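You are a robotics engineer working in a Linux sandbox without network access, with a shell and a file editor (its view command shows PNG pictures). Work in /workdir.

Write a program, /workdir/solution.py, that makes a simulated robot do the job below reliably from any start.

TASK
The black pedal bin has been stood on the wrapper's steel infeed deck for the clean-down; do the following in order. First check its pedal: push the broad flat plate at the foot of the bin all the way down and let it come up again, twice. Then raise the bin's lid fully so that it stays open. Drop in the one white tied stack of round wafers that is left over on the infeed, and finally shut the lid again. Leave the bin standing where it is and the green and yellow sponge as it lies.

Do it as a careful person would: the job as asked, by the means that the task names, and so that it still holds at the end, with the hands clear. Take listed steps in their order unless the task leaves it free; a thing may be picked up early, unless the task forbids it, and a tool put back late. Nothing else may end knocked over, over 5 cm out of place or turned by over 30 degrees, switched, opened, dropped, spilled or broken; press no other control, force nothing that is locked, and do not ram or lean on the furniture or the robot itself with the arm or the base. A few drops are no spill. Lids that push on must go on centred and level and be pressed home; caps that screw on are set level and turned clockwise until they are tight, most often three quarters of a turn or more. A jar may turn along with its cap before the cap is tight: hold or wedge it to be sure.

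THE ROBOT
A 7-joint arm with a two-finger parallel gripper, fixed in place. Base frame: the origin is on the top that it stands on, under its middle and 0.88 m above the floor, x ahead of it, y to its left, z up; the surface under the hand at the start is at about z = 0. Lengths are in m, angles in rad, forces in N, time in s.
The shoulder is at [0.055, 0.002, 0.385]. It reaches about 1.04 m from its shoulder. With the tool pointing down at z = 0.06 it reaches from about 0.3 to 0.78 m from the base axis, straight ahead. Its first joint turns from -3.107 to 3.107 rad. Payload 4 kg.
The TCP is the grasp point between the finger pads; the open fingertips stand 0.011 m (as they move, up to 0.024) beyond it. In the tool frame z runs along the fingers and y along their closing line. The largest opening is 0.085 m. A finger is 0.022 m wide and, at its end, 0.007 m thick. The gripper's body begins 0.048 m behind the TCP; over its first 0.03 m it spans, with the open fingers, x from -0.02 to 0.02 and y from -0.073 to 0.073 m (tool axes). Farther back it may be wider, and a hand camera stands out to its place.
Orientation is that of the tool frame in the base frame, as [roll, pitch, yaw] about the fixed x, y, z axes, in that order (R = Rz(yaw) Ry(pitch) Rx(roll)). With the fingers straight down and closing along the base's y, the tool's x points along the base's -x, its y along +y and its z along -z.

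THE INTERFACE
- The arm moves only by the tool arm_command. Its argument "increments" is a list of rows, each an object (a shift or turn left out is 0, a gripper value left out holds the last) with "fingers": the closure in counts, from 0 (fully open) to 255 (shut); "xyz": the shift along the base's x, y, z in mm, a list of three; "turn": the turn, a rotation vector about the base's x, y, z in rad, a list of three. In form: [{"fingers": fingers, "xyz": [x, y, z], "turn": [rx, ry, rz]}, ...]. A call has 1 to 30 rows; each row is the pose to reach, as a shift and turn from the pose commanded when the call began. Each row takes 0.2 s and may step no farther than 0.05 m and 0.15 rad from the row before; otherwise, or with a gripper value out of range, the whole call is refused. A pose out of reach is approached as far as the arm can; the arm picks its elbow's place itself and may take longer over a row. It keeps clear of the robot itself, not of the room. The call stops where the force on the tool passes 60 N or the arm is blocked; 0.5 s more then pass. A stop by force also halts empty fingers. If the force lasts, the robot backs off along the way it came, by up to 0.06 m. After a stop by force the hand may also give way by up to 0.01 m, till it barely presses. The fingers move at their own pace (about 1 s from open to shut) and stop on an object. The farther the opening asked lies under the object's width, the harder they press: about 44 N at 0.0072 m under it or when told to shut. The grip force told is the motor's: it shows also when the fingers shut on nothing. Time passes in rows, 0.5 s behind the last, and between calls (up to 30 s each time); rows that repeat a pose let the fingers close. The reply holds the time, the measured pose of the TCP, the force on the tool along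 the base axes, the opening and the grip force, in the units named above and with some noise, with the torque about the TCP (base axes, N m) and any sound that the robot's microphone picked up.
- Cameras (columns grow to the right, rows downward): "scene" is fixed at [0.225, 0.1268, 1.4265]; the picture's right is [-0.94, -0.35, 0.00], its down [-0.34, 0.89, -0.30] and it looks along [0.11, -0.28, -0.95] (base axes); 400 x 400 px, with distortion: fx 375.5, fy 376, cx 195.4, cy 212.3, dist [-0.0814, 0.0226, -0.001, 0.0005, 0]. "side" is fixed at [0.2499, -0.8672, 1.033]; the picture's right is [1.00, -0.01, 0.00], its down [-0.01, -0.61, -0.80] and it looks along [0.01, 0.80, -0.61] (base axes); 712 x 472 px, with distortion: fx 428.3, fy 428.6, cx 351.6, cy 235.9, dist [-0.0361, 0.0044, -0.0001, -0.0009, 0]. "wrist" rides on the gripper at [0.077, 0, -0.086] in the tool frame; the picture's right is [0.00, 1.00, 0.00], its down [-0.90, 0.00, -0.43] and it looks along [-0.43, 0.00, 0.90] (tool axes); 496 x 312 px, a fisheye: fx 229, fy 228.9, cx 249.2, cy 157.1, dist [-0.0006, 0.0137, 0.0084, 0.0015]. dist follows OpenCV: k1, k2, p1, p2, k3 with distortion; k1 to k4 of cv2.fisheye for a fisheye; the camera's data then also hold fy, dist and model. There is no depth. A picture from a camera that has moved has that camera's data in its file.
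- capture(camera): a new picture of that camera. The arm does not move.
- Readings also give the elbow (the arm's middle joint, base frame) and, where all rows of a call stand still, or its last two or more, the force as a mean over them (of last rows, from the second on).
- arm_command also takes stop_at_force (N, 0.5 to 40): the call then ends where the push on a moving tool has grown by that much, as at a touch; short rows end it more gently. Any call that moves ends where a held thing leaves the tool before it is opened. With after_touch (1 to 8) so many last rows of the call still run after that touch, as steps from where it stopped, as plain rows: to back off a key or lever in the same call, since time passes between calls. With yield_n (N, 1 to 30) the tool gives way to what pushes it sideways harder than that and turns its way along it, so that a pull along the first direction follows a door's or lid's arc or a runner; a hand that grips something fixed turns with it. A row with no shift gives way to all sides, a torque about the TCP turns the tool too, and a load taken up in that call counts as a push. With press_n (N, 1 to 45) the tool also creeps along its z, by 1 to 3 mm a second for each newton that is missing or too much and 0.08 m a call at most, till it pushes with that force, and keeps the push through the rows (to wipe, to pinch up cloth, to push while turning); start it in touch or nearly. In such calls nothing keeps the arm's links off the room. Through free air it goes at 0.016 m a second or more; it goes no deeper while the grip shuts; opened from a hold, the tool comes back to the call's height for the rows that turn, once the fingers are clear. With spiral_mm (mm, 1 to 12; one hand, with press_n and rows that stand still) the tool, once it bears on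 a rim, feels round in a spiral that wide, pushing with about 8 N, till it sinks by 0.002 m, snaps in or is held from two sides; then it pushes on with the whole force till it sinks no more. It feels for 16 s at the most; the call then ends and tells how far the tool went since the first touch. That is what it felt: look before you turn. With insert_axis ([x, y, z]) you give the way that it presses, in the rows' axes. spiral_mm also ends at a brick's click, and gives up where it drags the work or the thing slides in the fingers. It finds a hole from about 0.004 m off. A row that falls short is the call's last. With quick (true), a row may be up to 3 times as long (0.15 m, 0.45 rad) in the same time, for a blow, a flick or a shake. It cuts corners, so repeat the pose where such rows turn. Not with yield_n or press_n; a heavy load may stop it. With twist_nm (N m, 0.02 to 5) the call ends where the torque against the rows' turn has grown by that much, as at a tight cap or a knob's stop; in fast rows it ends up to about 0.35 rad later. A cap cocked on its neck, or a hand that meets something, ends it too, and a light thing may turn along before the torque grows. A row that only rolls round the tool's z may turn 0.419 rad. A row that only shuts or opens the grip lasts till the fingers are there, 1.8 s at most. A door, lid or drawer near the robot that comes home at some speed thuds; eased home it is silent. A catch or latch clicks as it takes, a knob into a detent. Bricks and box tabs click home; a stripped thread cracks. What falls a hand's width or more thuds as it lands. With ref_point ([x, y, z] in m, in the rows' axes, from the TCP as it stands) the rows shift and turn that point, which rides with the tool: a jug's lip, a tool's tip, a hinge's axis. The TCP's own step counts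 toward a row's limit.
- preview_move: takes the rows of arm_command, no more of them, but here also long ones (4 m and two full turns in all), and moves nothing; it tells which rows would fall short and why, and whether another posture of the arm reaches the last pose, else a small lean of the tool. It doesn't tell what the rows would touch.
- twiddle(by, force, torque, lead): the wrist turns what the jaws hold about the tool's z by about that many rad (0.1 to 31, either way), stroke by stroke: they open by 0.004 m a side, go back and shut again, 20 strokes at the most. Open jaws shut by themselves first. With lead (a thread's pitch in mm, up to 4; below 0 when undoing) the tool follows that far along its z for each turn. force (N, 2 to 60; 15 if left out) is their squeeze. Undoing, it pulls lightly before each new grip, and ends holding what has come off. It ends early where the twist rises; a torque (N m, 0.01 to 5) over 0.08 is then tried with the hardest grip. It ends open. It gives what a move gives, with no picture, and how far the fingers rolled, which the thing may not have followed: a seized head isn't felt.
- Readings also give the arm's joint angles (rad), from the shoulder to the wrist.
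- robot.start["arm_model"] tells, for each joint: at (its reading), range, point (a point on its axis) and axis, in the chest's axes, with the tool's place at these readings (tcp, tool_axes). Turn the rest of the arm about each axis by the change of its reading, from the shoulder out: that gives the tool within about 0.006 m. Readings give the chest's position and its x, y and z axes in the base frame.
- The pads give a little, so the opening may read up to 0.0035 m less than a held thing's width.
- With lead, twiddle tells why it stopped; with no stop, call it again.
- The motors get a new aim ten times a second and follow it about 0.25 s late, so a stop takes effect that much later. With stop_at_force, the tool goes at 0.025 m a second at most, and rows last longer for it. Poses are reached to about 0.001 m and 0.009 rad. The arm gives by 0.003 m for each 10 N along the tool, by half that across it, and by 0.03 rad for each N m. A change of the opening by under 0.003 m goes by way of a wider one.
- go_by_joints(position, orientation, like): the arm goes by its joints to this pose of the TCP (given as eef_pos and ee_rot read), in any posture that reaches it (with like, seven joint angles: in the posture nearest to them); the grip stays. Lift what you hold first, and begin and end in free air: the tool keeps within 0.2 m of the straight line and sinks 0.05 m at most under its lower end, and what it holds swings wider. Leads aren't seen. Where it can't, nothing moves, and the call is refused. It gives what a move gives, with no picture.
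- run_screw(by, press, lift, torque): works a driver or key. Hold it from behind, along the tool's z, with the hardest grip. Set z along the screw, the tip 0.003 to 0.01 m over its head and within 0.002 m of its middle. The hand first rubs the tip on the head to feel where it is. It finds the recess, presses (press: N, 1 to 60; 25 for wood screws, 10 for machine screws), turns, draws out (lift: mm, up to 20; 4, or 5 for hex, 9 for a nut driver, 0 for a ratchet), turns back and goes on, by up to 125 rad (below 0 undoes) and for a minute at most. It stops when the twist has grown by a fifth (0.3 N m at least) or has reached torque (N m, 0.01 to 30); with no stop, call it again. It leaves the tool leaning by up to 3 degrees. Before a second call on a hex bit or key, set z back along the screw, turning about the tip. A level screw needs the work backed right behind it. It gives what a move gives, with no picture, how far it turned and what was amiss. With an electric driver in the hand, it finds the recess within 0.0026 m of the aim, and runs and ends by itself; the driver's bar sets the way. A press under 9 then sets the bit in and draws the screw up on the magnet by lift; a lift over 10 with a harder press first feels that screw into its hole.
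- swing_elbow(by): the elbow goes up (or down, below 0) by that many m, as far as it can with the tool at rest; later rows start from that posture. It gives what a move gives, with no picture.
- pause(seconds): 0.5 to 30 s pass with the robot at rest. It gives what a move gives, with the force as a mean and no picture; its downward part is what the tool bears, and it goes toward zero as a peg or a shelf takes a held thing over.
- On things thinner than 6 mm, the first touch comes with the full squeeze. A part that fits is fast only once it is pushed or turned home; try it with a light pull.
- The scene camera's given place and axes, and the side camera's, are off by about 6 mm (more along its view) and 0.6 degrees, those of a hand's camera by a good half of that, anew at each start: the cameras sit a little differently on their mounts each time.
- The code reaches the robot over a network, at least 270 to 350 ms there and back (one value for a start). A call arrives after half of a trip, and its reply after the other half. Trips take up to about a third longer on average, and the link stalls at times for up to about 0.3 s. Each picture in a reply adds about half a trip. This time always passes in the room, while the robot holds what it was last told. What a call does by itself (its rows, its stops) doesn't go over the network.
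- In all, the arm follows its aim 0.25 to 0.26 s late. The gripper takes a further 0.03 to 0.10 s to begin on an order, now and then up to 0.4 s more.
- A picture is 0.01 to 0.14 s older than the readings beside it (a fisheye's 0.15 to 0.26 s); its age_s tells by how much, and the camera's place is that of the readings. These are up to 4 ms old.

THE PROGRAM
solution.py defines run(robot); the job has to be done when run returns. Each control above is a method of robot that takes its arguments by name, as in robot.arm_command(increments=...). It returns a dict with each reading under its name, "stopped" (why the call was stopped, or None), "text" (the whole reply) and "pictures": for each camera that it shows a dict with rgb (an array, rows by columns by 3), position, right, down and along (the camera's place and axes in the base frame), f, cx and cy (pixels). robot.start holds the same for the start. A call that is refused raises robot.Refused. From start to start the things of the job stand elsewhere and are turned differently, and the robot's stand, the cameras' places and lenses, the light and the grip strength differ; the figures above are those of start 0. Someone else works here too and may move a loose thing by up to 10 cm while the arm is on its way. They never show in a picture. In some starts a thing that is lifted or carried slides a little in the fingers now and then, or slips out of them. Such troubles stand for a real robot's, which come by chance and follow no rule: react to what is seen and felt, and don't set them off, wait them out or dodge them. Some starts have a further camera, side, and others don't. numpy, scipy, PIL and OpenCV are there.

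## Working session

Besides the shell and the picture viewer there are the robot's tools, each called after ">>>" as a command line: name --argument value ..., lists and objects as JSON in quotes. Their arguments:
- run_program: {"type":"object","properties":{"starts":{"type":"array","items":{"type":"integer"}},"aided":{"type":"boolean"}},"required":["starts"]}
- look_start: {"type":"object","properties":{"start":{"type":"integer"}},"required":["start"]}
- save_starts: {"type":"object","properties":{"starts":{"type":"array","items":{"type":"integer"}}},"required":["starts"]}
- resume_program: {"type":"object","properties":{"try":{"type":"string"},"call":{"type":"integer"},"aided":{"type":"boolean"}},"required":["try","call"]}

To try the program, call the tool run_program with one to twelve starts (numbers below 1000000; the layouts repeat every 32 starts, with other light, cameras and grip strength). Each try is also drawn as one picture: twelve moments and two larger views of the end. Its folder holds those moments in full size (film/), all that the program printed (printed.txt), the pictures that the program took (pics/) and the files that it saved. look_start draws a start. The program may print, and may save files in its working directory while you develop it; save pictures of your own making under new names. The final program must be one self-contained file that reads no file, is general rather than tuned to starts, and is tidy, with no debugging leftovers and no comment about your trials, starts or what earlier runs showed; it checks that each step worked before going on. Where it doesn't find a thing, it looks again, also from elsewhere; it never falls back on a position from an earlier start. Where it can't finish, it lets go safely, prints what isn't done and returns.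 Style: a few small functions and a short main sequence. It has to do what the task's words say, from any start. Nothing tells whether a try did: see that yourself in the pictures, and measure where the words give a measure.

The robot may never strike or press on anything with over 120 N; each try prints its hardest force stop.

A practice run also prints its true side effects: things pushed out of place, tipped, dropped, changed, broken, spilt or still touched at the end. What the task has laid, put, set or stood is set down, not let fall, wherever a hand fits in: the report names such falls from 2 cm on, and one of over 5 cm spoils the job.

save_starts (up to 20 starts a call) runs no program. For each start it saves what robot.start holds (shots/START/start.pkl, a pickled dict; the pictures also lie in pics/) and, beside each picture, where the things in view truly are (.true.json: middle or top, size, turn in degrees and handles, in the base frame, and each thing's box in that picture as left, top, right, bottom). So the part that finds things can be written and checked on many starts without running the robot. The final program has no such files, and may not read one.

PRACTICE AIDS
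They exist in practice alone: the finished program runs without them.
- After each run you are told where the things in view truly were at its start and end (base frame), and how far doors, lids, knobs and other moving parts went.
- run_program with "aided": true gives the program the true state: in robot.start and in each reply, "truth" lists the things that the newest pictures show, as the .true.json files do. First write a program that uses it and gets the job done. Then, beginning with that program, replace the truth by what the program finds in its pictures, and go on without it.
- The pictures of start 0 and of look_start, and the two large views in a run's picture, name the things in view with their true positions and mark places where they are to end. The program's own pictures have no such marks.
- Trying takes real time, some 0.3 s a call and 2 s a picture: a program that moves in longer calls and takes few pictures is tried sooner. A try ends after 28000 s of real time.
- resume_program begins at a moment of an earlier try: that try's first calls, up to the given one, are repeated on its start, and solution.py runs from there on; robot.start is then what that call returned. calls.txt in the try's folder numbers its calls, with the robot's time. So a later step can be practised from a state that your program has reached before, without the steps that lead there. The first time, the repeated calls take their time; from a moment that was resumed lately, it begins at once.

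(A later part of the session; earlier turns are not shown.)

```bash
cd /workdir && ls && ls dev && cat dev/core.py
```

```text
crop.py
data.py
dev
k1.py
m.sh
mock.py
mont.py
p1.py
p2.py
p3.py
p4.py
p5.py
pics
rect.py
runs
rv.py
shots
solution.py
start0
t1.py
t2.py
t3.py
tab.py
v1.py
v2.py
v3.py
vw.py
base.py
binfit.py
camlib.py
core.py
dbg.py
e1.py
e2.py
e3.py
e4.py
e5.py
kin.py
paths.py
sight.py
steps.py
stub.py
import itertools

import cv2
import numpy as np
from scipy.spatial.transform import Rotation

UP = np.array([0.0, 0.0, 1.0])
WIDE = 0.085
BIN_RADIUS, RIM_Z, DOME_Z, HINGE_Z = 0.125, 0.349, 0.382, 0.349
LID_OPEN = np.radians(94)

# Spheres round the hand in the tool frame (x, y, z, radius), and the post that the robot's stand carries.
HAND = np.array([
    [0, 0.05, -0.065, 0.028], [0, -0.05, -0.065, 0.028], [0, 0, -0.105, 0.045],
    [0.08, 0, -0.1, 0.022], [-0.045, 0, -0.103, 0.025],
    [0.055, 0.03, -0.155, 0.025], [0.055, -0.03, -0.155, 0.025],
    [0, 0, -0.16, 0.042], [0, 0, -0.21, 0.042], [0, 0, -0.26, 0.05], [0, 0, -0.31, 0.06]])
FINGERS = np.array([[0, 0.045, 0, 0.018], [0, -0.045, 0, 0.018], [0, 0, 0.008, 0.018]])
LOAD = np.array([[0, 0, 0.003, 0.06]])
NO_TIPS = np.zeros((0, 4))
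MAST, MAST_HEAD = np.array([-0.072, 0.168, 0.85]), np.array([-0.015, 0.165, 0.845])


class Failed(Exception):
    """A step could not be done."""


def unit(v):
    return np.asarray(v, float) / np.linalg.norm(v, axis=-1, keepdims=True)


def heading(angle):
    return np.array([np.cos(angle), np.sin(angle), 0.0])


def turned(axis, angle):
    return Rotation.from_rotvec(np.asarray(axis) * angle).as_matrix()


def from_post(points, foot, top):
    """How far the points are from an upright line that ends at this height."""
    return np.hypot(np.linalg.norm(points[..., :2] - foot[:2], axis=-1), np.maximum(points[..., 2] - top, 0))


def tool_axes(z, x):
    """The orientation with the fingers along z and the camera's side as near to x as can be."""
    z = unit(z)
    y = unit(np.cross(z, x))
    return np.column_stack([np.cross(y, z), y, z])


def between(first, last, count):
    """So many poses on the straight way from the first pose to the last, which is one of them."""
    shares = np.arange(1, count + 1)[:, None] / count
    spin = Rotation.from_matrix(last[1] @ first[1].T).as_rotvec()
    return list(zip(first[0] + shares * (last[0] - first[0]), turned(spin, shares) @ first[1]))


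def subdivide(start, poses, step):
    """The way from start through the poses in rows that shift by this step and turn by 0.1 rad at most."""
    rows = []
    for first, last in zip([start] + list(poses), poses):
        turn = Rotation.from_matrix(last[1] @ first[1].T).magnitude()
        rows += between(first, last, 1 + int(max(np.linalg.norm(last[0] - first[0]) / step, turn / 0.1)))
    return rows


class Bin:
    """Where the bin stands, which way its pedal points, and how far its lid is raised."""

    def __init__(self, x, y, yaw, lid=0.0):
        self.centre, self.yaw, self.lid = np.array([x, y, 0.0]), yaw, lid
        self.front = heading(yaw)
        self.side = np.cross(UP, self.front)
        self.axes = np.column_stack([self.front, self.side, UP])
        self.hinge = self.at(-BIN_RADIUS, 0, HINGE_Z)

    def at(self, front, side, z):
        return self.centre + self.axes @ [front, side, z]

    def with_lid(self, angle):
        return Bin(*self.centre[:2], self.yaw, angle)

    def lid_axes(self, angle):
        """From the hinge to the tab, along the hinge, and out of the lid's top."""
        cos, sin = np.cos(angle), np.sin(angle)
        return self.axes @ [[cos, 0, -sin], [0, 1, 0], [sin, 0, cos]]

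    def distance(self, points):
        """How far the points are from the bin's wall, lid and tab."""
        radius = np.linalg.norm((points - self.centre)[..., :2], axis=-1)
        wall = np.hypot(radius - 0.12, np.maximum(points[..., 2] - RIM_Z, 0)) - 0.005
        r, s, n = np.moveaxis((points - self.hinge) @ self.lid_axes(self.lid), -1, 0)
        disc = np.hypot(np.maximum(np.hypot(r - BIN_RADIUS, s) - 0.11, 0), n - 0.016) - 0.02
        tab = np.sqrt((r - 0.262) ** 2 + np.maximum(np.abs(s) - 0.03, 0) ** 2 + n ** 2) - 0.015
        return np.minimum(wall, np.minimum(disc, tab))


class Chain:
    """The arm's kinematics and bulk, for many postures at once."""

    def __init__(self, start):
        model = start["arm_model"]
        chest, origin = np.array(start["chest axes"]).T, np.array(start["chest position"])
        self.at = np.array(model["at"])
        self.low, self.high = np.array(model["range"]).T
        self.points = np.array(model["point"]) @ chest.T + origin
        self.axes = unit(np.array(model["axis"]) @ chest.T)
        self.tcp = chest @ model["tcp"] + origin
        self.tool = Rotation.from_matrix(chest @ np.array(model["tool_axes"]).T).as_matrix()

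    def forward(self, q):
        rot, shift = np.tile(np.eye(3), (len(q), 1, 1)), np.zeros((len(q), 3))
        points, axes = [], []
        for i in range(7):
            points.append(rot @ self.points[i] + shift)
            axes.append(rot @ self.axes[i])
            rot = rot @ turned(self.axes[i], q[:, i, None] - self.at[i])
            shift = points[i] - rot @ self.points[i]
        return rot @ self.tcp + shift, rot @ self.tool, np.stack(points, 1), np.stack(axes, 1)

    def solve(self, q, p, rot, rounds, free=np.ones(7)):
        """The least change of the free joints that reaches the poses, and by how much it misses."""
        for _ in range(rounds):
            tcp, tool, points, axes = self.forward(q)
            miss = np.hstack([p - tcp, 0.3 * Rotation.from_matrix(rot @ tool.transpose(0, 2, 1)).as_rotvec()])
            jac = np.concatenate([np.cross(axes, tcp[:, None] - points), 0.3 * axes], 2) * free[:, None]
            step = (jac @ np.linalg.solve(jac.transpose(0, 2, 1) @ jac + 2e-4 * np.eye(6), miss[..., None]))[..., 0]
            q = q + step / np.maximum(1, np.abs(step).max(1, keepdims=True) / 0.4)
        return q, np.linalg.norm(miss, axis=1)

    def postures(self, p, rot):
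        """Elbow-up postures for each pose, with the index of the pose that each is for."""
        swivels = [-0.9, -0.45, 0.0, 0.45, 0.9]
        index = np.repeat(np.arange(len(p)), len(swivels))
        wrist = (p - 0.31 * rot[:, :, 2] - self.points[0])[index]
        q = np.tile([0, 0.4, 0, 1.3, 0, 1.0, 0], (len(index), 1))
        q[:, 0], q[:, 2] = np.arctan2(wrist[:, 1], wrist[:, 0]), np.tile(swivels, len(p))
        q, _ = self.solve(q, p[index], rot[index], 30, np.array([1, 1, 0, 1, 1, 1, 1]))
        flipped = q * [1, 1, 1, 1, 1, -1, 1] + np.pi * np.array([0, 0, 0, 0, 1, 0, 1])
        return (np.vstack([q, flipped]) + np.pi) % (2 * np.pi) - np.pi, np.tile(index, 2)

    def slack(self, q):
        """How far the joints are from their ends, and the elbow from being straight."""
        return np.minimum(np.minimum(q - self.low, self.high - q).min(1), q[:, 3] - 0.25)

    def clearance(self, q, bin_, tips):
        """The least gap between the arm, with these spheres at its tips, and the bin, the deck and its own stand."""
        tcp, tool, points, _ = self.forward(q)
        hand = np.vstack([tips, HAND])
        shoulder, elbow, wrist = (points[:, i, None] for i in (1, 3, 5))
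        centres = np.concatenate([shoulder + np.linspace(0.4, 0.8, 3)[:, None] * (elbow - shoulder),
                                  elbow + np.linspace(0, 0.85, 6)[:, None] * (wrist - elbow),
                                  tcp[:, None] + hand[:, :3] @ tool.transpose(0, 2, 1)], 1)
        column = from_post(centres, self.points[0], 0.42) - 0.07
        column[:, :3] = np.inf
        mast = np.minimum(from_post(centres, MAST, MAST[2]) - 0.03, np.linalg.norm(centres - MAST_HEAD, axis=-1) - 0.07)
        # Behind the robot, as seen from the bin, there may be machinery: the arm stays high there.
        rear = np.maximum((centres - self.points[0]) @ unit(bin_.centre) + 0.2, centres[..., 2] - 0.55)
        gaps = np.min([bin_.distance(centres), column, mast, rear, centres[..., 2] - 0.02], axis=0)
        return (gaps - np.r_[np.full(9, 0.058), hand[:, 3]]).min(1)


class Arm:
    """The robot with its latest readings, and the ways to move it."""

    def __init__(self, robot):
        self.robot, self.state, self.chain = robot, robot.start, Chain(robot.start)

    @property
    def pose(self):
        return np.array(self.state["eef_pos"]), Rotation.from_euler("xyz", self.state["ee_rot"]).as_matrix()

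    @property
    def joints(self):
        return np.array(self.state["joint angles"])

    def call(self, control, **arguments):
        self.state = getattr(self.robot, control)(**arguments)
        return self.state["stopped"]

    def picture(self, camera):
        return self.robot.capture(camera=camera)["pictures"][camera]

    def grip(self, gap):
        """Sets the fingers to this opening, and gives the opening that they reach."""
        self.call("arm_command", increments=[{"fingers": int(round(255 * (1 - gap / WIDE)))}])
        return self.state["finger_gap"]

    def follow(self, poses, step=0.03, **options):
        """Moves the tool along straight lines through the poses, and tells whether it got to the last."""
        rows = [self.pose] + subdivide(self.pose, poses, step)
        for first in range(0, len(rows) - 1, 30):
            (p0, r0), *part = rows[first:first + 31]
            increments = [{"xyz": (1000 * (p - p0)).tolist(), "turn": Rotation.from_matrix(r @ r0.T).as_rotvec().tolist()}
                          for p, r in part]
            if self.call("arm_command", increments=increments, **options) or np.linalg.norm(self.pose[0] - part[-1][0]) > 0.015:
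                return False
        return True

    def choose(self, paths, bins, costs=0.0, tips=NO_TIPS, start=None):
        """Of paths with equally many poses, the index of the one that the arm follows best, and its first posture.

        bins is the bin, or a list of how it stands at each pose; start is a posture that the arm has to begin in.
        """
        p, rot = (np.array([[pose[part] for pose in path] for path in paths]) for part in (0, 1))
        if start is None:
            q, index = self.chain.postures(p[:, 0], rot[:, 0])
        else:
            q, index = np.tile(start, (len(paths), 1)), np.arange(len(paths))
        way, slack, gap = np.zeros((0, len(q), 7)), np.inf, np.inf
        for k in range(p.shape[1]):
            q, miss = self.chain.solve(q, p[index, k], rot[index, k], 5)
            slack = np.minimum(slack, self.chain.slack(q))
            gap = np.minimum(gap, self.chain.clearance(q, bins[k] if isinstance(bins, list) else bins, tips))
            good = (miss < 0.002) & (slack > 0.03) & (gap > 0.003)
            if not good.any():
                raise Failed("the arm has no clear way to that place")
            way = np.concatenate([way, q[None]])[:, good]
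            q, index, slack, gap = q[good], index[good], slack[good], gap[good]
        sag = np.maximum(np.abs(way[..., 1]) - 1.35, -way[..., 1] - 0.5).max(0).clip(0)
        score = (4 * np.minimum(slack, 0.25) + 30 * np.minimum(gap, 0.035) - 0.15 * np.abs(np.diff(way, axis=0)).max(2).sum(0)
                 - sag - 0.2 * np.abs(way[0, :, 2]) - 0.1 * np.abs(way[0, :, 4]) - 0.05 * np.abs(way[0] - self.joints).max(1)
                 - np.broadcast_to(costs, len(paths))[index])
        best = int(np.argmax(score))
        self.info = (float(round(slack[best], 2)), float(round(gap[best], 3)), way[0, best].round(2).tolist(), way[-1, best].round(2).tolist())
        return index[best], way[0, best]

    def route(self, goal, bin_, tips):
        """A short way by the joints to a posture that keeps clear, as its corners."""
        straight = np.linspace(self.joints, goal, 4)
        raised = straight[[0, 0, 3, 3]]
        raised[1:3, 1:4] = 0.1, 0.0, 0.9
        share = np.linspace(0, 3, 46)
        blend = np.stack([np.interp(share, range(4), row) for row in np.eye(4)], 1)
        ends = self.chain.clearance(straight[[0, 3]], bin_, tips)
        wanted = np.minimum(0.06, np.minimum(ends[0] + 0.03 * share, ends[1] + 0.03 * share[::-1]))
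        if (wanted - self.chain.clearance(blend @ straight, bin_, tips)).max() < 0.005:
            return straight[[0, 3]]
        seeds, random = np.array([straight, raised]), np.random.default_rng(0)
        for spread in 0.7 * 0.85 ** np.arange(20):
            noise = random.normal(size=(120, 2, 7)) + random.normal(size=(120, 1, 7))
            tries = np.concatenate([seeds, seeds[random.integers(len(seeds), size=120)]])
            tries[len(seeds):, 1:3] += noise * random.uniform(0, spread, (120, 1, 1))
            tries[:, 1:3] = np.clip(tries[:, 1:3], self.chain.low + 0.03, self.chain.high - 0.03)
            gaps = self.chain.clearance((blend @ tries).reshape(-1, 7), bin_, tips).reshape(len(tries), -1)
            lack = (wanted - gaps).clip(0)
            order = np.argsort(np.linalg.norm(np.diff(tries, axis=1), axis=2).sum(1) + 80 * lack.max(1) + 3 * lack.sum(1))
            seeds = tries[order[:4]]
            if spread < 0.3 and lack[order[0]].max() < 0.01:
                break
        if gaps[order[0]].min() < min(0.012, ends.min() - 0.004):
            raise Failed("the arm has no clear way to that posture")
        return seeds[0]

    def travel(self, goal, bin_, tips=FINGERS):
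        """Goes by the joints to a posture, in legs on which the tool's way is nearly straight."""
        corners = self.route(goal, bin_, tips)
        legs = list(zip(corners, corners[1:]))
        while legs:
            first, last = legs.pop(0)
            if not self.take_leg(first, last):
                if np.abs(last - first).max() < 0.1:
                    raise Failed("the arm refused a move")
                legs[:0] = [(first, (first + last) / 2), ((first + last) / 2, last)]

    def take_leg(self, first, last):
        """Goes from one posture to the next if that can be done in one go."""
        tcp, tool, _, _ = self.chain.forward(np.linspace(first, last, 15))
        bulge = np.linalg.norm(tcp - np.linspace(tcp[0], tcp[-1], 15), axis=1).max()
        if bulge > 0.12 or min(tcp[0, 2], tcp[-1, 2]) - tcp[:, 2].min() > 0.03:
            return False
        try:
            stopped = self.call("go_by_joints", position=tcp[-1].tolist(), like=last.tolist(),
                                orientation=Rotation.from_matrix(tool[-1]).as_euler("xyz").tolist())
        except self.robot.Refused:
            return False
        if stopped:
            raise Failed("the arm was stopped on its way: " + stopped)
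        return True

    def view(self, bin_, target, positions):
        """A picture of the target from the one of these places, and the roll, that suits the arm best."""
        poses = [camera_pose(position, target, heading(angle)) for position in positions
                 for angle in np.radians(np.arange(0, 360, 30))]
        costs = 0.3 * np.repeat(np.arange(len(positions)), 12)
        self.travel(self.choose([[pose] for pose in poses], bin_, costs, FINGERS)[1], bin_)
        self.call("pause", seconds=0.5)
        return self.picture("wrist")


def camera_pose(position, target, up):
    """The tool's pose that puts the wrist camera here, looking at the target, with this way up in the picture."""
    rot = tool_axes(target - position, up) @ turned([0, 1, 0], np.arcsin(0.43))
    return position - rot @ [0.077, 0, -0.086], rot
```

```bash
cd /workdir && cat dev/paths.py dev/steps.py dev/stub.py dev/dbg.py
```

```text
STACK_RADIUS, STACK_HALF = 0.037, 0.044


def tip_length(gap):
    """How far the fingertips stand beyond the TCP at this opening."""
    return 0.024 - 0.013 * (gap / WIDE) ** 2


def pedal_path(bin_, tilt, lean):
    """Shut fingers before the pedal, just over it, and at the end of its travel."""
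    z = unit(-UP - np.tan(tilt) * bin_.front - np.tan(lean) * bin_.side)
    return [(bin_.at(front, 0, height) - tip_length(0) * z, tool_axes(z, bin_.front))
            for front, height in ((0.185, 0.14), (0.159, 0.062), (0.159, 0.018))]


class Fork:
    """A way of holding half-open fingers astride the lid's tab all through its swing.

    slants are the hand's turn from the front toward the hinge's axis and leans its lean toward the lid's top, each
    at the shut and at the open lid; sign tells which way round the hand is.
    """

    def __init__(self, slants, leans, sign):
        self.slants, self.leans, self.sign = np.radians(slants) * sign, np.radians(leans), sign
        self.gap = 0.034 + 0.038 * np.abs(self.leans).max()
        self.cost = 0.7 * np.abs(self.leans).sum() + 0.1 * np.ptp(self.slants)

    def pose(self, bin_, angle, back=0.0):
        """The pose at which the lower finger bears the lid at this angle, drawn back by so many metres."""
        slant, lean = (np.interp(angle, [0, LID_OPEN], ends) for ends in (self.slants, self.leans))
        out, side, normal = bin_.lid_axes(angle).T
        aside = np.sin(slant)
        flat = np.cos(slant) * out + aside * side
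        z = -np.cos(lean) * flat - np.sin(lean) * normal
        across = np.cos(lean) * normal - np.sin(lean) * flat
        dip = (0.013 + 0.008 * abs(aside)) * np.tan(max(lean, 0))
        lower_tip = (bin_.hinge + (0.257 + 0.011 * abs(aside)) * out + 0.015 * aside ** 3 * side
                     + (0.0015 - dip) * normal + self.gap * np.sin(min(lean, 0)) * flat)
        return (lower_tip + self.gap / 2 * across - (tip_length(self.gap) + back) * z,
                tool_axes(z, self.sign * np.cross(flat, normal)))

    def way_in(self, bin_, angle):
        """Before the tab of a lid at this angle, and astride it without touching."""
        loose = angle - np.interp(angle, [0, LID_OPEN], np.radians([2, 3.5]))
        return [self.pose(bin_, loose, 0.05), self.pose(bin_, loose)]


def plan_fork(arm, bin_, goal):
    """The fork that the arm can best keep up while it swings the lid to this angle, and its first posture."""
    forks = [Fork((low, high), (above, -below), sign) for sign, low, high, above, below in itertools.product(
        (1, -1), (-35, -15, 10, 35, 55, 75, 90), (40, 60, 80), (0, 18, 35), (0, 18, 32)) if above < 30 or low > 50]
    angles = np.r_[bin_.lid, np.linspace(bin_.lid, goal, 9), goal]
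    paths = [[fork.pose(bin_, angle, back) for angle, back in zip(angles, [0.05] + 9 * [0] + [0.05])] for fork in forks]
    index, posture = arm.choose(paths, [bin_.with_lid(a) for a in angles], [fork.cost for fork in forks])
    return forks[index], posture


def grasp_path(stack, roll, pitch, sign):
    """Open fingers before the stack, round it, and lifted. The hand is rolled round its axis and pitched along it."""
    centre, axis = stack
    z = np.cos(pitch) * turned(axis, roll) @ unit(axis[2] * axis - UP) + np.sin(pitch) * axis
    rot = tool_axes(z, sign * axis)
    grip = centre - max(0.0, STACK_RADIUS / np.cos(pitch) + 0.012 * np.tan(abs(pitch)) - 0.043, 0.028 * abs(roll) - 0.012) * z
    return [(grip - 0.09 * z, rot), (grip, rot), (grip - 0.04 * z * [1, 1, 0] + 0.1 * UP, rot)]


def plan_grasp(arm, bin_, stack):
    """The most upright hold on the stack that the arm reaches, and its first posture."""
    holds = np.array(list(itertools.product(np.radians(np.arange(-40, 41, 8)), np.radians(np.arange(-50, 51, 10)), (1, -1))))
    index, posture = arm.choose([grasp_path(stack, *hold) for hold in holds], bin_, holds[:, :2] ** 2 @ [4, 1.2])
    return holds[index], posture


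def carry_path(bin_, start, sweep, low, spin, tilt):
    """Over the deck to a place beside the bin, up there, and in at its mouth.

    On the way the hand sweeps round the bin by an angle, and that share of it while it is still low.
    """
    rot = tool_axes(np.tan(tilt) * unit(bin_.centre) - UP, heading(spin))
    x, y, z = start[0] - bin_.centre
    corners = np.array([(1, 0, 0, z, 0), (0, 1, low, 0.14, 0.5), (0, 1, low, 0.45, 0.9), (0, 1, 1, 0.45, 1),
                        (0, 0, 1, 0.45, 1), (0, 0, 1, 0.31, 1)])
    far, beside, swept, height, done = (np.interp(range(24), (0, 7, 11, 16, 21, 23), column) for column in corners.T)
    bearing = np.arctan2(y, x) + sweep * swept
    radius = far * np.hypot(x, y) + beside * (0.28 + 0.07 * np.cos(bearing - bin_.yaw).clip(max=0) ** 2)
    places = np.column_stack([radius * np.cos(bearing), radius * np.sin(bearing), height]) + bin_.centre
    places += done[:, None] * (0.008 * bin_.front - 0.012 * rot[:, 0] * [1, 1, 0])
    return list(zip(places, turned(Rotation.from_matrix(rot @ start[1].T).as_rotvec(), done[:, None]) @ start[1]))


def plan_carry(arm, bin_, start):
    """The lowest and shortest way into the bin that the arm can follow from a pose near its present one."""
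    ways = np.array(list(itertools.product(
        np.radians(np.arange(-125, 126, 25)), (0, 1), np.radians(np.arange(0, 360, 40)), np.radians([0, 12, 24]))))
    paths = [carry_path(bin_, start, *way) for way in ways]
    costs = np.abs(ways[:, 0]) * (0.9 - 0.4 * ways[:, 1]) + ways[:, 3]
    index = arm.choose(paths, bin_, costs, LOAD, arm.joints)[0]
    log('way', np.degrees(ways[index]).round(), arm.info[:2])
    return paths[index]


def press_pedal(arm, path):
    """Pushes the pedal down till it goes no farther and eases it up again; tells whether it went all the way."""
    _, over, (bottom, rot) = path
    arm.follow([over], stop_at_force=10)
    arm.follow([(bottom - 0.025 * UP, rot)], step=0.003, stop_at_force=20)
    pressed = abs(arm.pose[0][2] - bottom[2]) < 0.007
    arm.follow([over], step=0.0015)
    return pressed


def check_pedal(arm, bin_):
    presses = 0
    styles = np.radians(list(itertools.product([22, 30, 38], [-40, -25, -12, 0, 12, 25, 40])))
    for _ in range(3):
        paths = [pedal_path(bin_, *style) for style in styles]
        index, posture = arm.choose(paths, bin_, np.abs(styles) @ [0.3, 0.4])
        arm.grip(0)
        arm.travel(posture, bin_)
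        while presses < 2 and press_pedal(arm, paths[index]):
            presses += 1
        arm.follow(paths[index][:1])
        arm.grip(WIDE)
        bin_ = look_at_bin(arm, bin_)
        if presses == 2:
            return bin_
    raise Failed("the pedal did not go all the way down")


def swing_lid(arm, bin_, goal):
    """Takes the lid by its tab to this angle, creeping over the last bit."""
    fork, posture = plan_fork(arm, bin_, goal)
    arm.grip(fork.gap)
    arm.travel(posture, bin_)
    way_in, onward = fork.way_in(bin_, bin_.lid), np.sign(goal - bin_.lid) * np.radians(1)
    if arm.follow(way_in[:1]) and arm.follow(way_in[1:], step=0.01, stop_at_force=5):
        shares = (1 - np.cos(np.linspace(0, np.pi, 29))) / 2
        if arm.follow([fork.pose(bin_, bin_.lid + share * (goal - 2 * onward - bin_.lid)) for share in shares]):
            for _ in range(2):
                arm.follow([fork.pose(bin_, goal + 1.3 * onward)], step=0.0006, stop_at_force=3)
            arm.follow(fork.way_in(bin_, goal)[::-1], step=0.01)
    else:
        arm.follow(way_in[:1], step=0.01)
    arm.grip(WIDE)


def set_lid(arm, bin_, goal):
    for _ in range(3):
        swing_lid(arm, bin_, goal)
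        bin_ = look_at_bin(arm, bin_.with_lid(goal))
        if abs(bin_.lid - goal) < np.radians(2.5):
            return bin_.with_lid(goal)
    raise Failed(f"the lid stands at {np.degrees(bin_.lid):.0f} degrees")


def roll_clear(arm, stack):
    """With a finger standing on a rail beside the stack, rolls the stack away from it between the open fingers."""
    arm.call("arm_command", increments=4 * [{}], press_n=5)
    (p, rot), lever = arm.pose, np.cross(arm.state["ft_force"], arm.state["torque"])
    away = -np.sign(lever @ rot[:, 1]) * unit(rot[:, 1] * [1, 1, 0])
    astride = np.r_[stack[0][:2], p[2] + 0.005]
    arm.follow([(p + 0.005 * UP, rot)])
    arm.follow([(astride, rot), (astride + 0.033 * away, rot)], step=0.003, stop_at_force=8)


def reach_stack(arm, bin_, stack):
    """Brings the open hand before the stack; gives the stack as it lies then, the hold on it and the way to the bin."""
    for _ in range(3):
        hold, posture = plan_grasp(arm, bin_, stack)
        arm.travel(posture, bin_)
        way = plan_carry(arm, bin_, grasp_path(stack, *hold)[-1])
        planned, stack = stack, follow_stack(arm, stack) or find_stack(arm, bin_)
        before = grasp_path(stack, *hold)[0]
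        if np.linalg.norm(before[0] - arm.pose[0]) < 0.015 and stack[1] @ planned[1] > 0.97:
            return stack, hold, way
    raise Failed("the stack does not stay where it was seen")


def pick_stack(arm, stack, hold):
    """Takes hold of the stack and lifts it; tells whether it is held."""
    before, around, lifted = grasp_path(stack, *hold)
    if arm.follow([before]) and arm.follow([around], step=0.01, stop_at_force=6):
        if abs(arm.grip(0) - 2 * STACK_RADIUS) < 0.005:
            return arm.follow([lifted], step=0.012)
        arm.grip(WIDE)
    elif arm.pose[0][2] < around[0][2] + 0.042:
        roll_clear(arm, stack)
    arm.follow([(arm.pose[0] + before[0] - around[0], around[1])], step=0.015)
    return False


def bin_stack(arm, bin_):
    for _ in range(6):
        stack, hold, way = reach_stack(arm, bin_, find_stack(arm, bin_))
        carried = pick_stack(arm, stack, hold) and arm.follow(way, step=0.02)
        arm.grip(WIDE)
        if carried:
            arm.follow(way[-3:-2])
        if np.linalg.norm((arm.pose[0] - bin_.centre)[:2]) < 0.25 and stack_in_bin(arm, bin_):
            return look_at_bin(arm, bin_)
    raise Failed("the stack could not be brought into the bin")


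def run(robot):
    arm = Arm(robot)
    steps = [("check the pedal twice", check_pedal),
             ("raise the lid", lambda arm, bin_: set_lid(arm, bin_, LID_OPEN)),
             ("drop in the stack", bin_stack),
             ("shut the lid", lambda arm, bin_: set_lid(arm, bin_, 0.0))]
    try:
        bin_ = find_bin(arm)
        while steps:
            bin_ = steps[0][1](arm, bin_)
            steps.pop(0)
    except (Failed, robot.Refused) as trouble:
        print(f"Not done: {', '.join(name for name, _ in steps)} ({trouble})")


def true_bin():
    u = np.array(TRUTH['pedal']['centre']) - TRUTH['pedal']['pivot']
    return Bin(*TRUTH['pedal bin']['centre'][:2], np.arctan2(u[1], u[0]), np.radians(TRUTH['pedal bin lid']['now']))
def true_stack():
    st=TRUTH['long tied wafer stack']; return np.array(st['centre']),heading(np.radians(st['yaw']))
def find_bin(arm):
    b=true_bin(); near=-unit(b.centre)
    arm.view(b,b.at(0,0,0.35),[b.centre+d*near+0.66*UP for d in (0.03,0.09,0.15)])
    return look_at_bin(arm,true_bin())
def look_at_bin(arm,b):
    if b.lid<0.5: arm.view(b,b.at(0.08,0,0.35),[b.at(0.19,0,0.6),b.at(0.18,0,0.55)])
    else:
        s=-np.sign(b.side@b.centre)
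        arm.view(b,b.at(-0.09,0,0.44),[b.at(0.12,s*0.16,0.62),b.at(0.15,s*0.16,0.58),b.at(0.15,s*0.1,0.62),b.at(0.15,0,0.58)])
    arm.picture('scene')
    if 'side' in arm.robot.start['pictures']: arm.picture('side')
    return true_bin()
def find_stack(arm,b):
    arm.picture('scene')
    c=true_stack()[0]; near=-unit(c*[1,1,0])
    arm.view(b,c,[c+d*near+0.3*UP for d in (0.03,0.1,0.17)])
    return true_stack()
def follow_stack(arm,stack):
    arm.call('pause',seconds=0.5); arm.picture('wrist'); c,a=true_stack()
    return c,a*np.sign(a@stack[1])
def stack_in_bin(arm,b):
    arm.view(b,b.at(0,0,0.06),[b.at(0.03,0,0.56),b.at(0.06,0,0.52)])
    return ('Mock' in globals()) or bool(np.linalg.norm((true_stack()[0]-b.centre)[:2])<0.11)


import copy, pickle, contextlib, sys
TRUTH = {}; REC=[]; TAG=['']; LOG=[]
def log(*a): LOG.append(' '.join(map(str,a)))
def _note(rep):
    for t in rep.get('truth') or []: TRUTH[t['name']] = t
_call, _pic, _choose = Arm.call, Arm.picture, Arm.choose
def call(self, control, **a):
    try: s = _call(self, control, **a)
    except self.robot.Refused as e: log('REFUSED',control,e); raise
    r = self.state
    log(control[:6], 't', r['t'], 'p', r['eef_pos'], 'F', r['ft_force'], r.get('torque') if 'press_n' in a else '', 'gap', r['finger_gap'], r['grasp_force'], 'q', np.round(r['joint angles'], 2).tolist(), ('dq %.2f' % np.abs(np.array(a['like']) - r['joint angles']).max()) if 'like' in a else '', (s or '')[:45], r.get('heard') or '', r.get('fell short') or '')
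    return s
def pic(self, camera):
    rep = self.robot.capture(camera=camera); _note(rep)
    log('  pic', len(REC), camera, {n[-5:]: (t.get('now') if 'now' in t else t['centre']) for n, t in TRUTH.items() if 'pedal' in n or 'stack' in n})
    REC.append(dict(tag=TAG[0],cam=camera,pic=rep['pictures'][camera],truth=copy.deepcopy(TRUTH),seen=[t['name'] for t in rep.get('truth') or []],gap=self.state['finger_gap'],pose=self.pose))
    return rep['pictures'][camera]
def choose(self, *a, **k):
    r = _choose(self, *a, **k); log('  choose', self.info)
    return r
Arm.call, Arm.picture, Arm.choose = call, pic, choose
def _wrap(name):
    f=globals()[name]
    def g(*a,**k):
        TAG[0]=name; log('==',name)
        try: r=f(*a,**k)
        except Failed as e: log('FAILED',name,e); raise
        log('=>',name,(r.centre[:2].round(4),np.degrees([r.yaw,r.lid]).round(1)) if isinstance(r,Bin) else (np.round(r[0],4),np.round(r[1],2)) if name in('find_stack','follow_stack') and r is not None else (np.degrees(r[0].slants),np.degrees(r[0].leans)) if name=='plan_fork' else np.degrees(r[0]).round() if name=='plan_grasp' else r if isinstance(r,(bool,np.bool_)) else '')
        return r
    globals()[name]=g
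for _n in 'find_bin look_at_bin find_stack follow_stack stack_in_bin press_pedal swing_lid plan_fork plan_grasp roll_clear pick_stack plan_carry'.split(): _wrap(_n)
_run=run
def run(robot):
    _note(robot.start)
    try: _run(robot)
    finally:
        if not ('Mock' in globals()):
            pickle.dump(REC,open('rec.pkl','wb')); open('log.txt','w').write('\n'.join(LOG))
            print('picks',sum(l=='== pick_stack' for l in LOG),'rolls',sum(l=='== roll_clear' for l in LOG),'swings',sum(l=='== swing_lid' for l in LOG),'presses',sum(l=='== press_pedal' for l in LOG),'lost',sum('held thing left' in l for l in LOG),'thuds',sum('thud' in l for l in LOG),'refused',sum('REFUSED' in l for l in LOG))
```

```bash
cd /workdir && cat dev/sight.py dev/binfit.py; cat data.py; cat t2.py; cat t3.py; cat rv.py
```

```text
class Sight:
    """A picture with its camera, and the thin edges in it."""

    def __init__(self, picture):
        self.camera = picture
        self.position = np.array(picture["position"])
        self.grey = np.sqrt(picture["rgb"].mean(2).astype(np.float32))
        smooth = cv2.GaussianBlur(self.grey, (0, 0), 0.8)
        dx, dy = cv2.Sobel(smooth, -1, 1, 0), cv2.Sobel(smooth, -1, 0, 1)
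        slope = np.hypot(dx, dy) + 1e-6
        ridges = cv2.Canny((1000 * dx).astype(np.int16), (1000 * dy).astype(np.int16), 1, 1, L2gradient=True) > 0
        weight = ridges / (slope ** 2 + (TAU * np.median(slope)) ** 2)
        # An edge's direction is kept as a doubled angle, so that its polarity is lost and clutter cancels out.
        self.edges = np.dstack([weight * (dy * dy - dx * dx), weight * -2 * dx * dy]).astype(np.float32)

    def project(self, points):
        camera, k = self.camera, self.camera["dist"]
        x, y, z = ((points - self.position) @ camera[axis] for axis in ("right", "down", "along"))
        if camera["model"] == "fisheye":
            off = np.hypot(x, y) + 1e-9
            angle = np.arctan2(off, z)
            scale = angle * np.polyval([*k[::-1], 1], angle ** 2) / off
        else:
            z = np.maximum(z, 1e-6)
            scale = np.polyval([k[1], k[0], 1], ((x * x + y * y) / z ** 2).clip(max=1.5)) / z
        return np.stack([camera["cx"] + camera["f"] * scale * x, camera["cy"] + camera["fy"] * scale * y], -1)

    def agreement(self, strokes, blur):
        """How well each of the strokes (pairs of points) lies along an edge: 1 on a clear one, 0 in clutter."""
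        first, last = np.moveaxis(self.project(strokes), -2, 0)
        field = sample(2.5 * blur * cv2.GaussianBlur(self.edges, (0, 0), blur), (first + last) / 2)
        dx, dy = np.moveaxis(unit(last - first + 1e-9), -1, 0)
        return field[..., 0] * (dx * dx - dy * dy) + field[..., 1] * 2 * dx * dy


def sample(image, pixels):
    """The image's values at these pixels, 0 outside it."""
    flat = pixels.reshape(-1, pixels.shape[-2], 2).astype(np.float32)
    return cv2.remap(image, flat, None, cv2.INTER_LINEAR).reshape(pixels.shape[:-1] + image.shape[2:])


def strokes(*corners, pieces=1):
    """A line through the corners, cut into short strokes."""
    points = np.concatenate([np.linspace(a, b, pieces, endpoint=False) for a, b in zip(corners, corners[1:])] + [corners[-1:]])
    return np.stack([points[:-1], points[1:]], 1)


def ring(radius, z, count=48):
    return strokes(*[radius * heading(a) + z * UP for a in np.linspace(0, 2 * np.pi, count + 1)])


def grid(*ranges):
    return np.array(list(itertools.product(*ranges)), float)


def outline(*corners, z, pieces):
    """Strokes round a part of the bin that is alike on both sides, from its corners on one side."""
    points = [(u, s, z) for u, s in corners] + [(u, -s, z) for u, s in corners[::-1]]
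    return strokes(*np.array(points), pieces=pieces)


LID_RIM, MOUTH = ring(0.125, 0.352), ring(0.123, 0.347)
TAB = outline((0.124, 0.037), (0.143, 0.033), (0.145, 0.012), z=0.354, pieces=3)
PEDAL = outline((0.135, 0.046), (0.172, 0.046), (0.178, 0.036), (0.178, 0.012), z=0.044, pieces=2)


def placed(part, states, on_lid):
    """The strokes of a part of the bin, for each of its states: x, y, yaw and the lid's angle."""
    hinge = np.array([-BIN_RADIUS, 0, HINGE_Z])
    swung = (part - hinge) @ turned([0, 1, 0], on_lid * states[:, 3:])[:, None] + hinge
    return swung @ turned(UP, -states[:, 2:3])[:, None] + (states[:, :3] * [1, 1, 0])[:, None, None]


def bin_match(sights, states, blur, parts):
    return sum(sight.agreement(placed(part, states, on_lid), blur).mean(1) * weight
               for sight in sights for part, on_lid, weight in parts) / len(sights)


def climb(score, guess, steps, blurs):
    """The best place near the guess, found on ever finer grids, and its score."""
    for level, blur in enumerate(blurs):
        tries = guess + grid(*[np.arange(-2, 3) * step / 1.6 ** level if step else [0] for step in steps])
        scores = score(tries, blur)
        guess = tries[np.argmax(scores)]
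    return guess, scores.max()
import pickle,glob,json,numpy as np
def runs(pat='0'):
    for f in sorted(glob.glob(f'runs/{pat}*/rec.pkl')): yield f.split('/')[1],pickle.load(open(f,'rb'))
def tbin(T):
    u=np.array(T['pedal']['centre'])-T['pedal']['pivot']
    return np.array([*T['pedal bin']['centre'][:2],np.arctan2(u[1],u[0]),np.radians(T['pedal bin lid']['now'])])
def tstack(T):
    s=T['long tied wafer stack']; return np.array([*s['centre'],np.radians(s['yaw'])])
def start(i):
    s=pickle.load(open(f'shots/{i}/start.pkl','rb')); th={}
    for f in glob.glob(f'shots/{i}/pics/*.true.json'):
        for t in json.load(open(f))['things']: th[t['name']]=t
    b=th['pedal bin']; return s,np.array([*b['centre'][:2],np.radians(b['yaw']-90),0]),tstack(th)
def montage(ims,cols,sc=1,gamma=0.6):
    import cv2
    o=[]
    for im,name in ims:
        im=(255*(im[...,::-1]/255.)**gamma).astype(np.uint8); im=cv2.resize(im,None,fx=sc,fy=sc,interpolation=cv2.INTER_CUBIC if sc>1 else cv2.INTER_AREA)
        cv2.putText(im,name,(5,15),0,0.5,(0,255,255),1); o.append(im)
    h=max(a.shape[0] for a in o); w=max(a.shape[1] for a in o)
    out=np.zeros((h*((len(o)+cols-1)//cols),w*cols,3),np.uint8)
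    for j,a in enumerate(o): out[j//cols*h:j//cols*h+a.shape[0],j%cols*w:j%cols*w+a.shape[1]]=a
    cv2.imwrite('pics/c.png',out)
from data import *
TAU=3
for f in 'core sight binfit'.split(): exec(open(f'dev/{f}.py').read())
rng=np.random.default_rng(0)
wrap=lambda a:(a+np.pi)%(2*np.pi)-np.pi
for n,R in runs():
    W=[r for r in R if r['cam']=='wrist']; t=tbin(W[0]['truth']); top,front=Sight(W[0]['pic']),Sight(W[1]['pic'])
    s,_,_=start(int(n.split('start')[1])); scene=Sight(s['pictures']['scene'])
    g=t+[*rng.uniform(-0.02,0.02,2),0,0]
    g,sc=climb(lambda x,b:bin_match([top],x,b,[(LID_RIM,1,1)]),g,[0.012,0.012,0,0],[5,3,2,1.5,1,1,1])
    Y=g+grid([0],[0],np.radians(np.arange(0,360,2)),[0]); d=np.abs(wrap(Y[:,2]-t[2]))
    o=[]
    for sc2 in (bin_match([top],Y,1.2,[(TAB,1,1)]),bin_match([scene],Y,1.5,[(TAB,1,1),(PEDAL,0,1)]),bin_match([front],Y,1.5,[(TAB,1,.5),(PEDAL,0,.5)])):
        o.append('%.2f/%.2f %4.0f'%(sc2[d<0.1].max(),sc2[d>0.3].max(),np.degrees(wrap(Y[np.argmax(sc2),2]-t[2]))))
    P=[(LID_RIM,1,.5),(TAB,1,.25),(PEDAL,0,.25)]
    f,sf=climb(lambda x,b:bin_match([front],x,b,P),g,[0.004,0.004,0.06,0],[3,2,1.5,1,1,1])
    h,sh=climb(lambda x,b:bin_match([top,front],x,b,P),g,[0.004,0.004,0.06,0],[3,2,1.5,1,1,1])
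    print(n[4:],(1000*(g-t)[:2]).round(),'%.2f'%sc,'|',*o,'|',((f-t)[:3]*[1000,1000,57.3]).round(1),'%.2f'%sf,((h-t)[:3]*[1000,1000,57.3]).round(1))
from data import *
TAU=3
for f in 'core sight binfit'.split(): exec(open(f'dev/{f}.py').read())
ims=[]
for n,R in runs():
    if n not in ('008_start1','008_start0'): continue
    W=[r for r in R if r['cam']=='wrist' and r['gap']>0.084]
    im=np.mean([r['pic']['rgb'] for r in W],0).astype(np.uint8); r=W[0]; S=Sight(r['pic']); p,rot=r['pose']
    print(rot.T@(S.position-p),rot.T@r['pic']['along'],r['pic']['f'],r['pic']['cx'],r['pic']['cy'])
    im=cv2.resize(im[170:312,30:470],None,fx=4,fy=4,interpolation=cv2.INTER_CUBIC); im=np.clip(im*2.0,0,255).astype(np.uint8)
    for sg in (1,-1):
      for x in (0.011,-0.011):
        for y in (0.0425,0.0495):
          for z in (0.011,-0.0265):
            u=S.project(p+rot@[x,sg*y,z]); cv2.circle(im,(int((u[0]-30+.5)*4),int((u[1]-170+.5)*4)),3,(255,0,0) if x>0 else (0,255,0),-1)
    ims.append((im,n))
montage(ims,1,gamma=1)
import sys,pickle,cv2,numpy as np
# rv.py run scale cols idx...   (or list)
R=pickle.load(open(f'runs/{sys.argv[1]}/rec.pkl','rb'))
if len(sys.argv)==2: print([(i,r['tag'],r['cam']) for i,r in enumerate(R)]); sys.exit()
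sc=float(sys.argv[2]); cols=int(sys.argv[3]); ims=[]
for i in map(int,sys.argv[4:]):
    im=R[i]['pic']['rgb'][...,::-1]; im=(255*(im/255.)**0.7).astype(np.uint8)
    im=cv2.resize(im,None,fx=sc,fy=sc,interpolation=cv2.INTER_CUBIC if sc>1 else cv2.INTER_AREA)
    cv2.putText(im,f"{i} {R[i]['tag']}",(5,15),0,0.5,(0,255,255),1); ims.append(im)
h=max(a.shape[0] for a in ims); w=max(a.shape[1] for a in ims)
out=np.zeros((h*((len(ims)+cols-1)//cols),w*cols,3),np.uint8)
for j,a in enumerate(ims): out[j//cols*h:j//cols*h+a.shape[0],j%cols*w:j%cols*w+a.shape[1]]=a
cv2.imwrite('pics/c.png',out)
```

```bash
cd /workdir && python3 t3.py
```

```text
[ 0.07705469 -0.00140467 -0.08654658] [-4.31599339e-01 -5.41724806e-04  9.02127185e-01] 229.0 249.2 157.1
[ 0.07632781  0.00037967 -0.08728901] [-0.43088675 -0.00162362  0.9023969 ] 229.0 249.2 157.1
```

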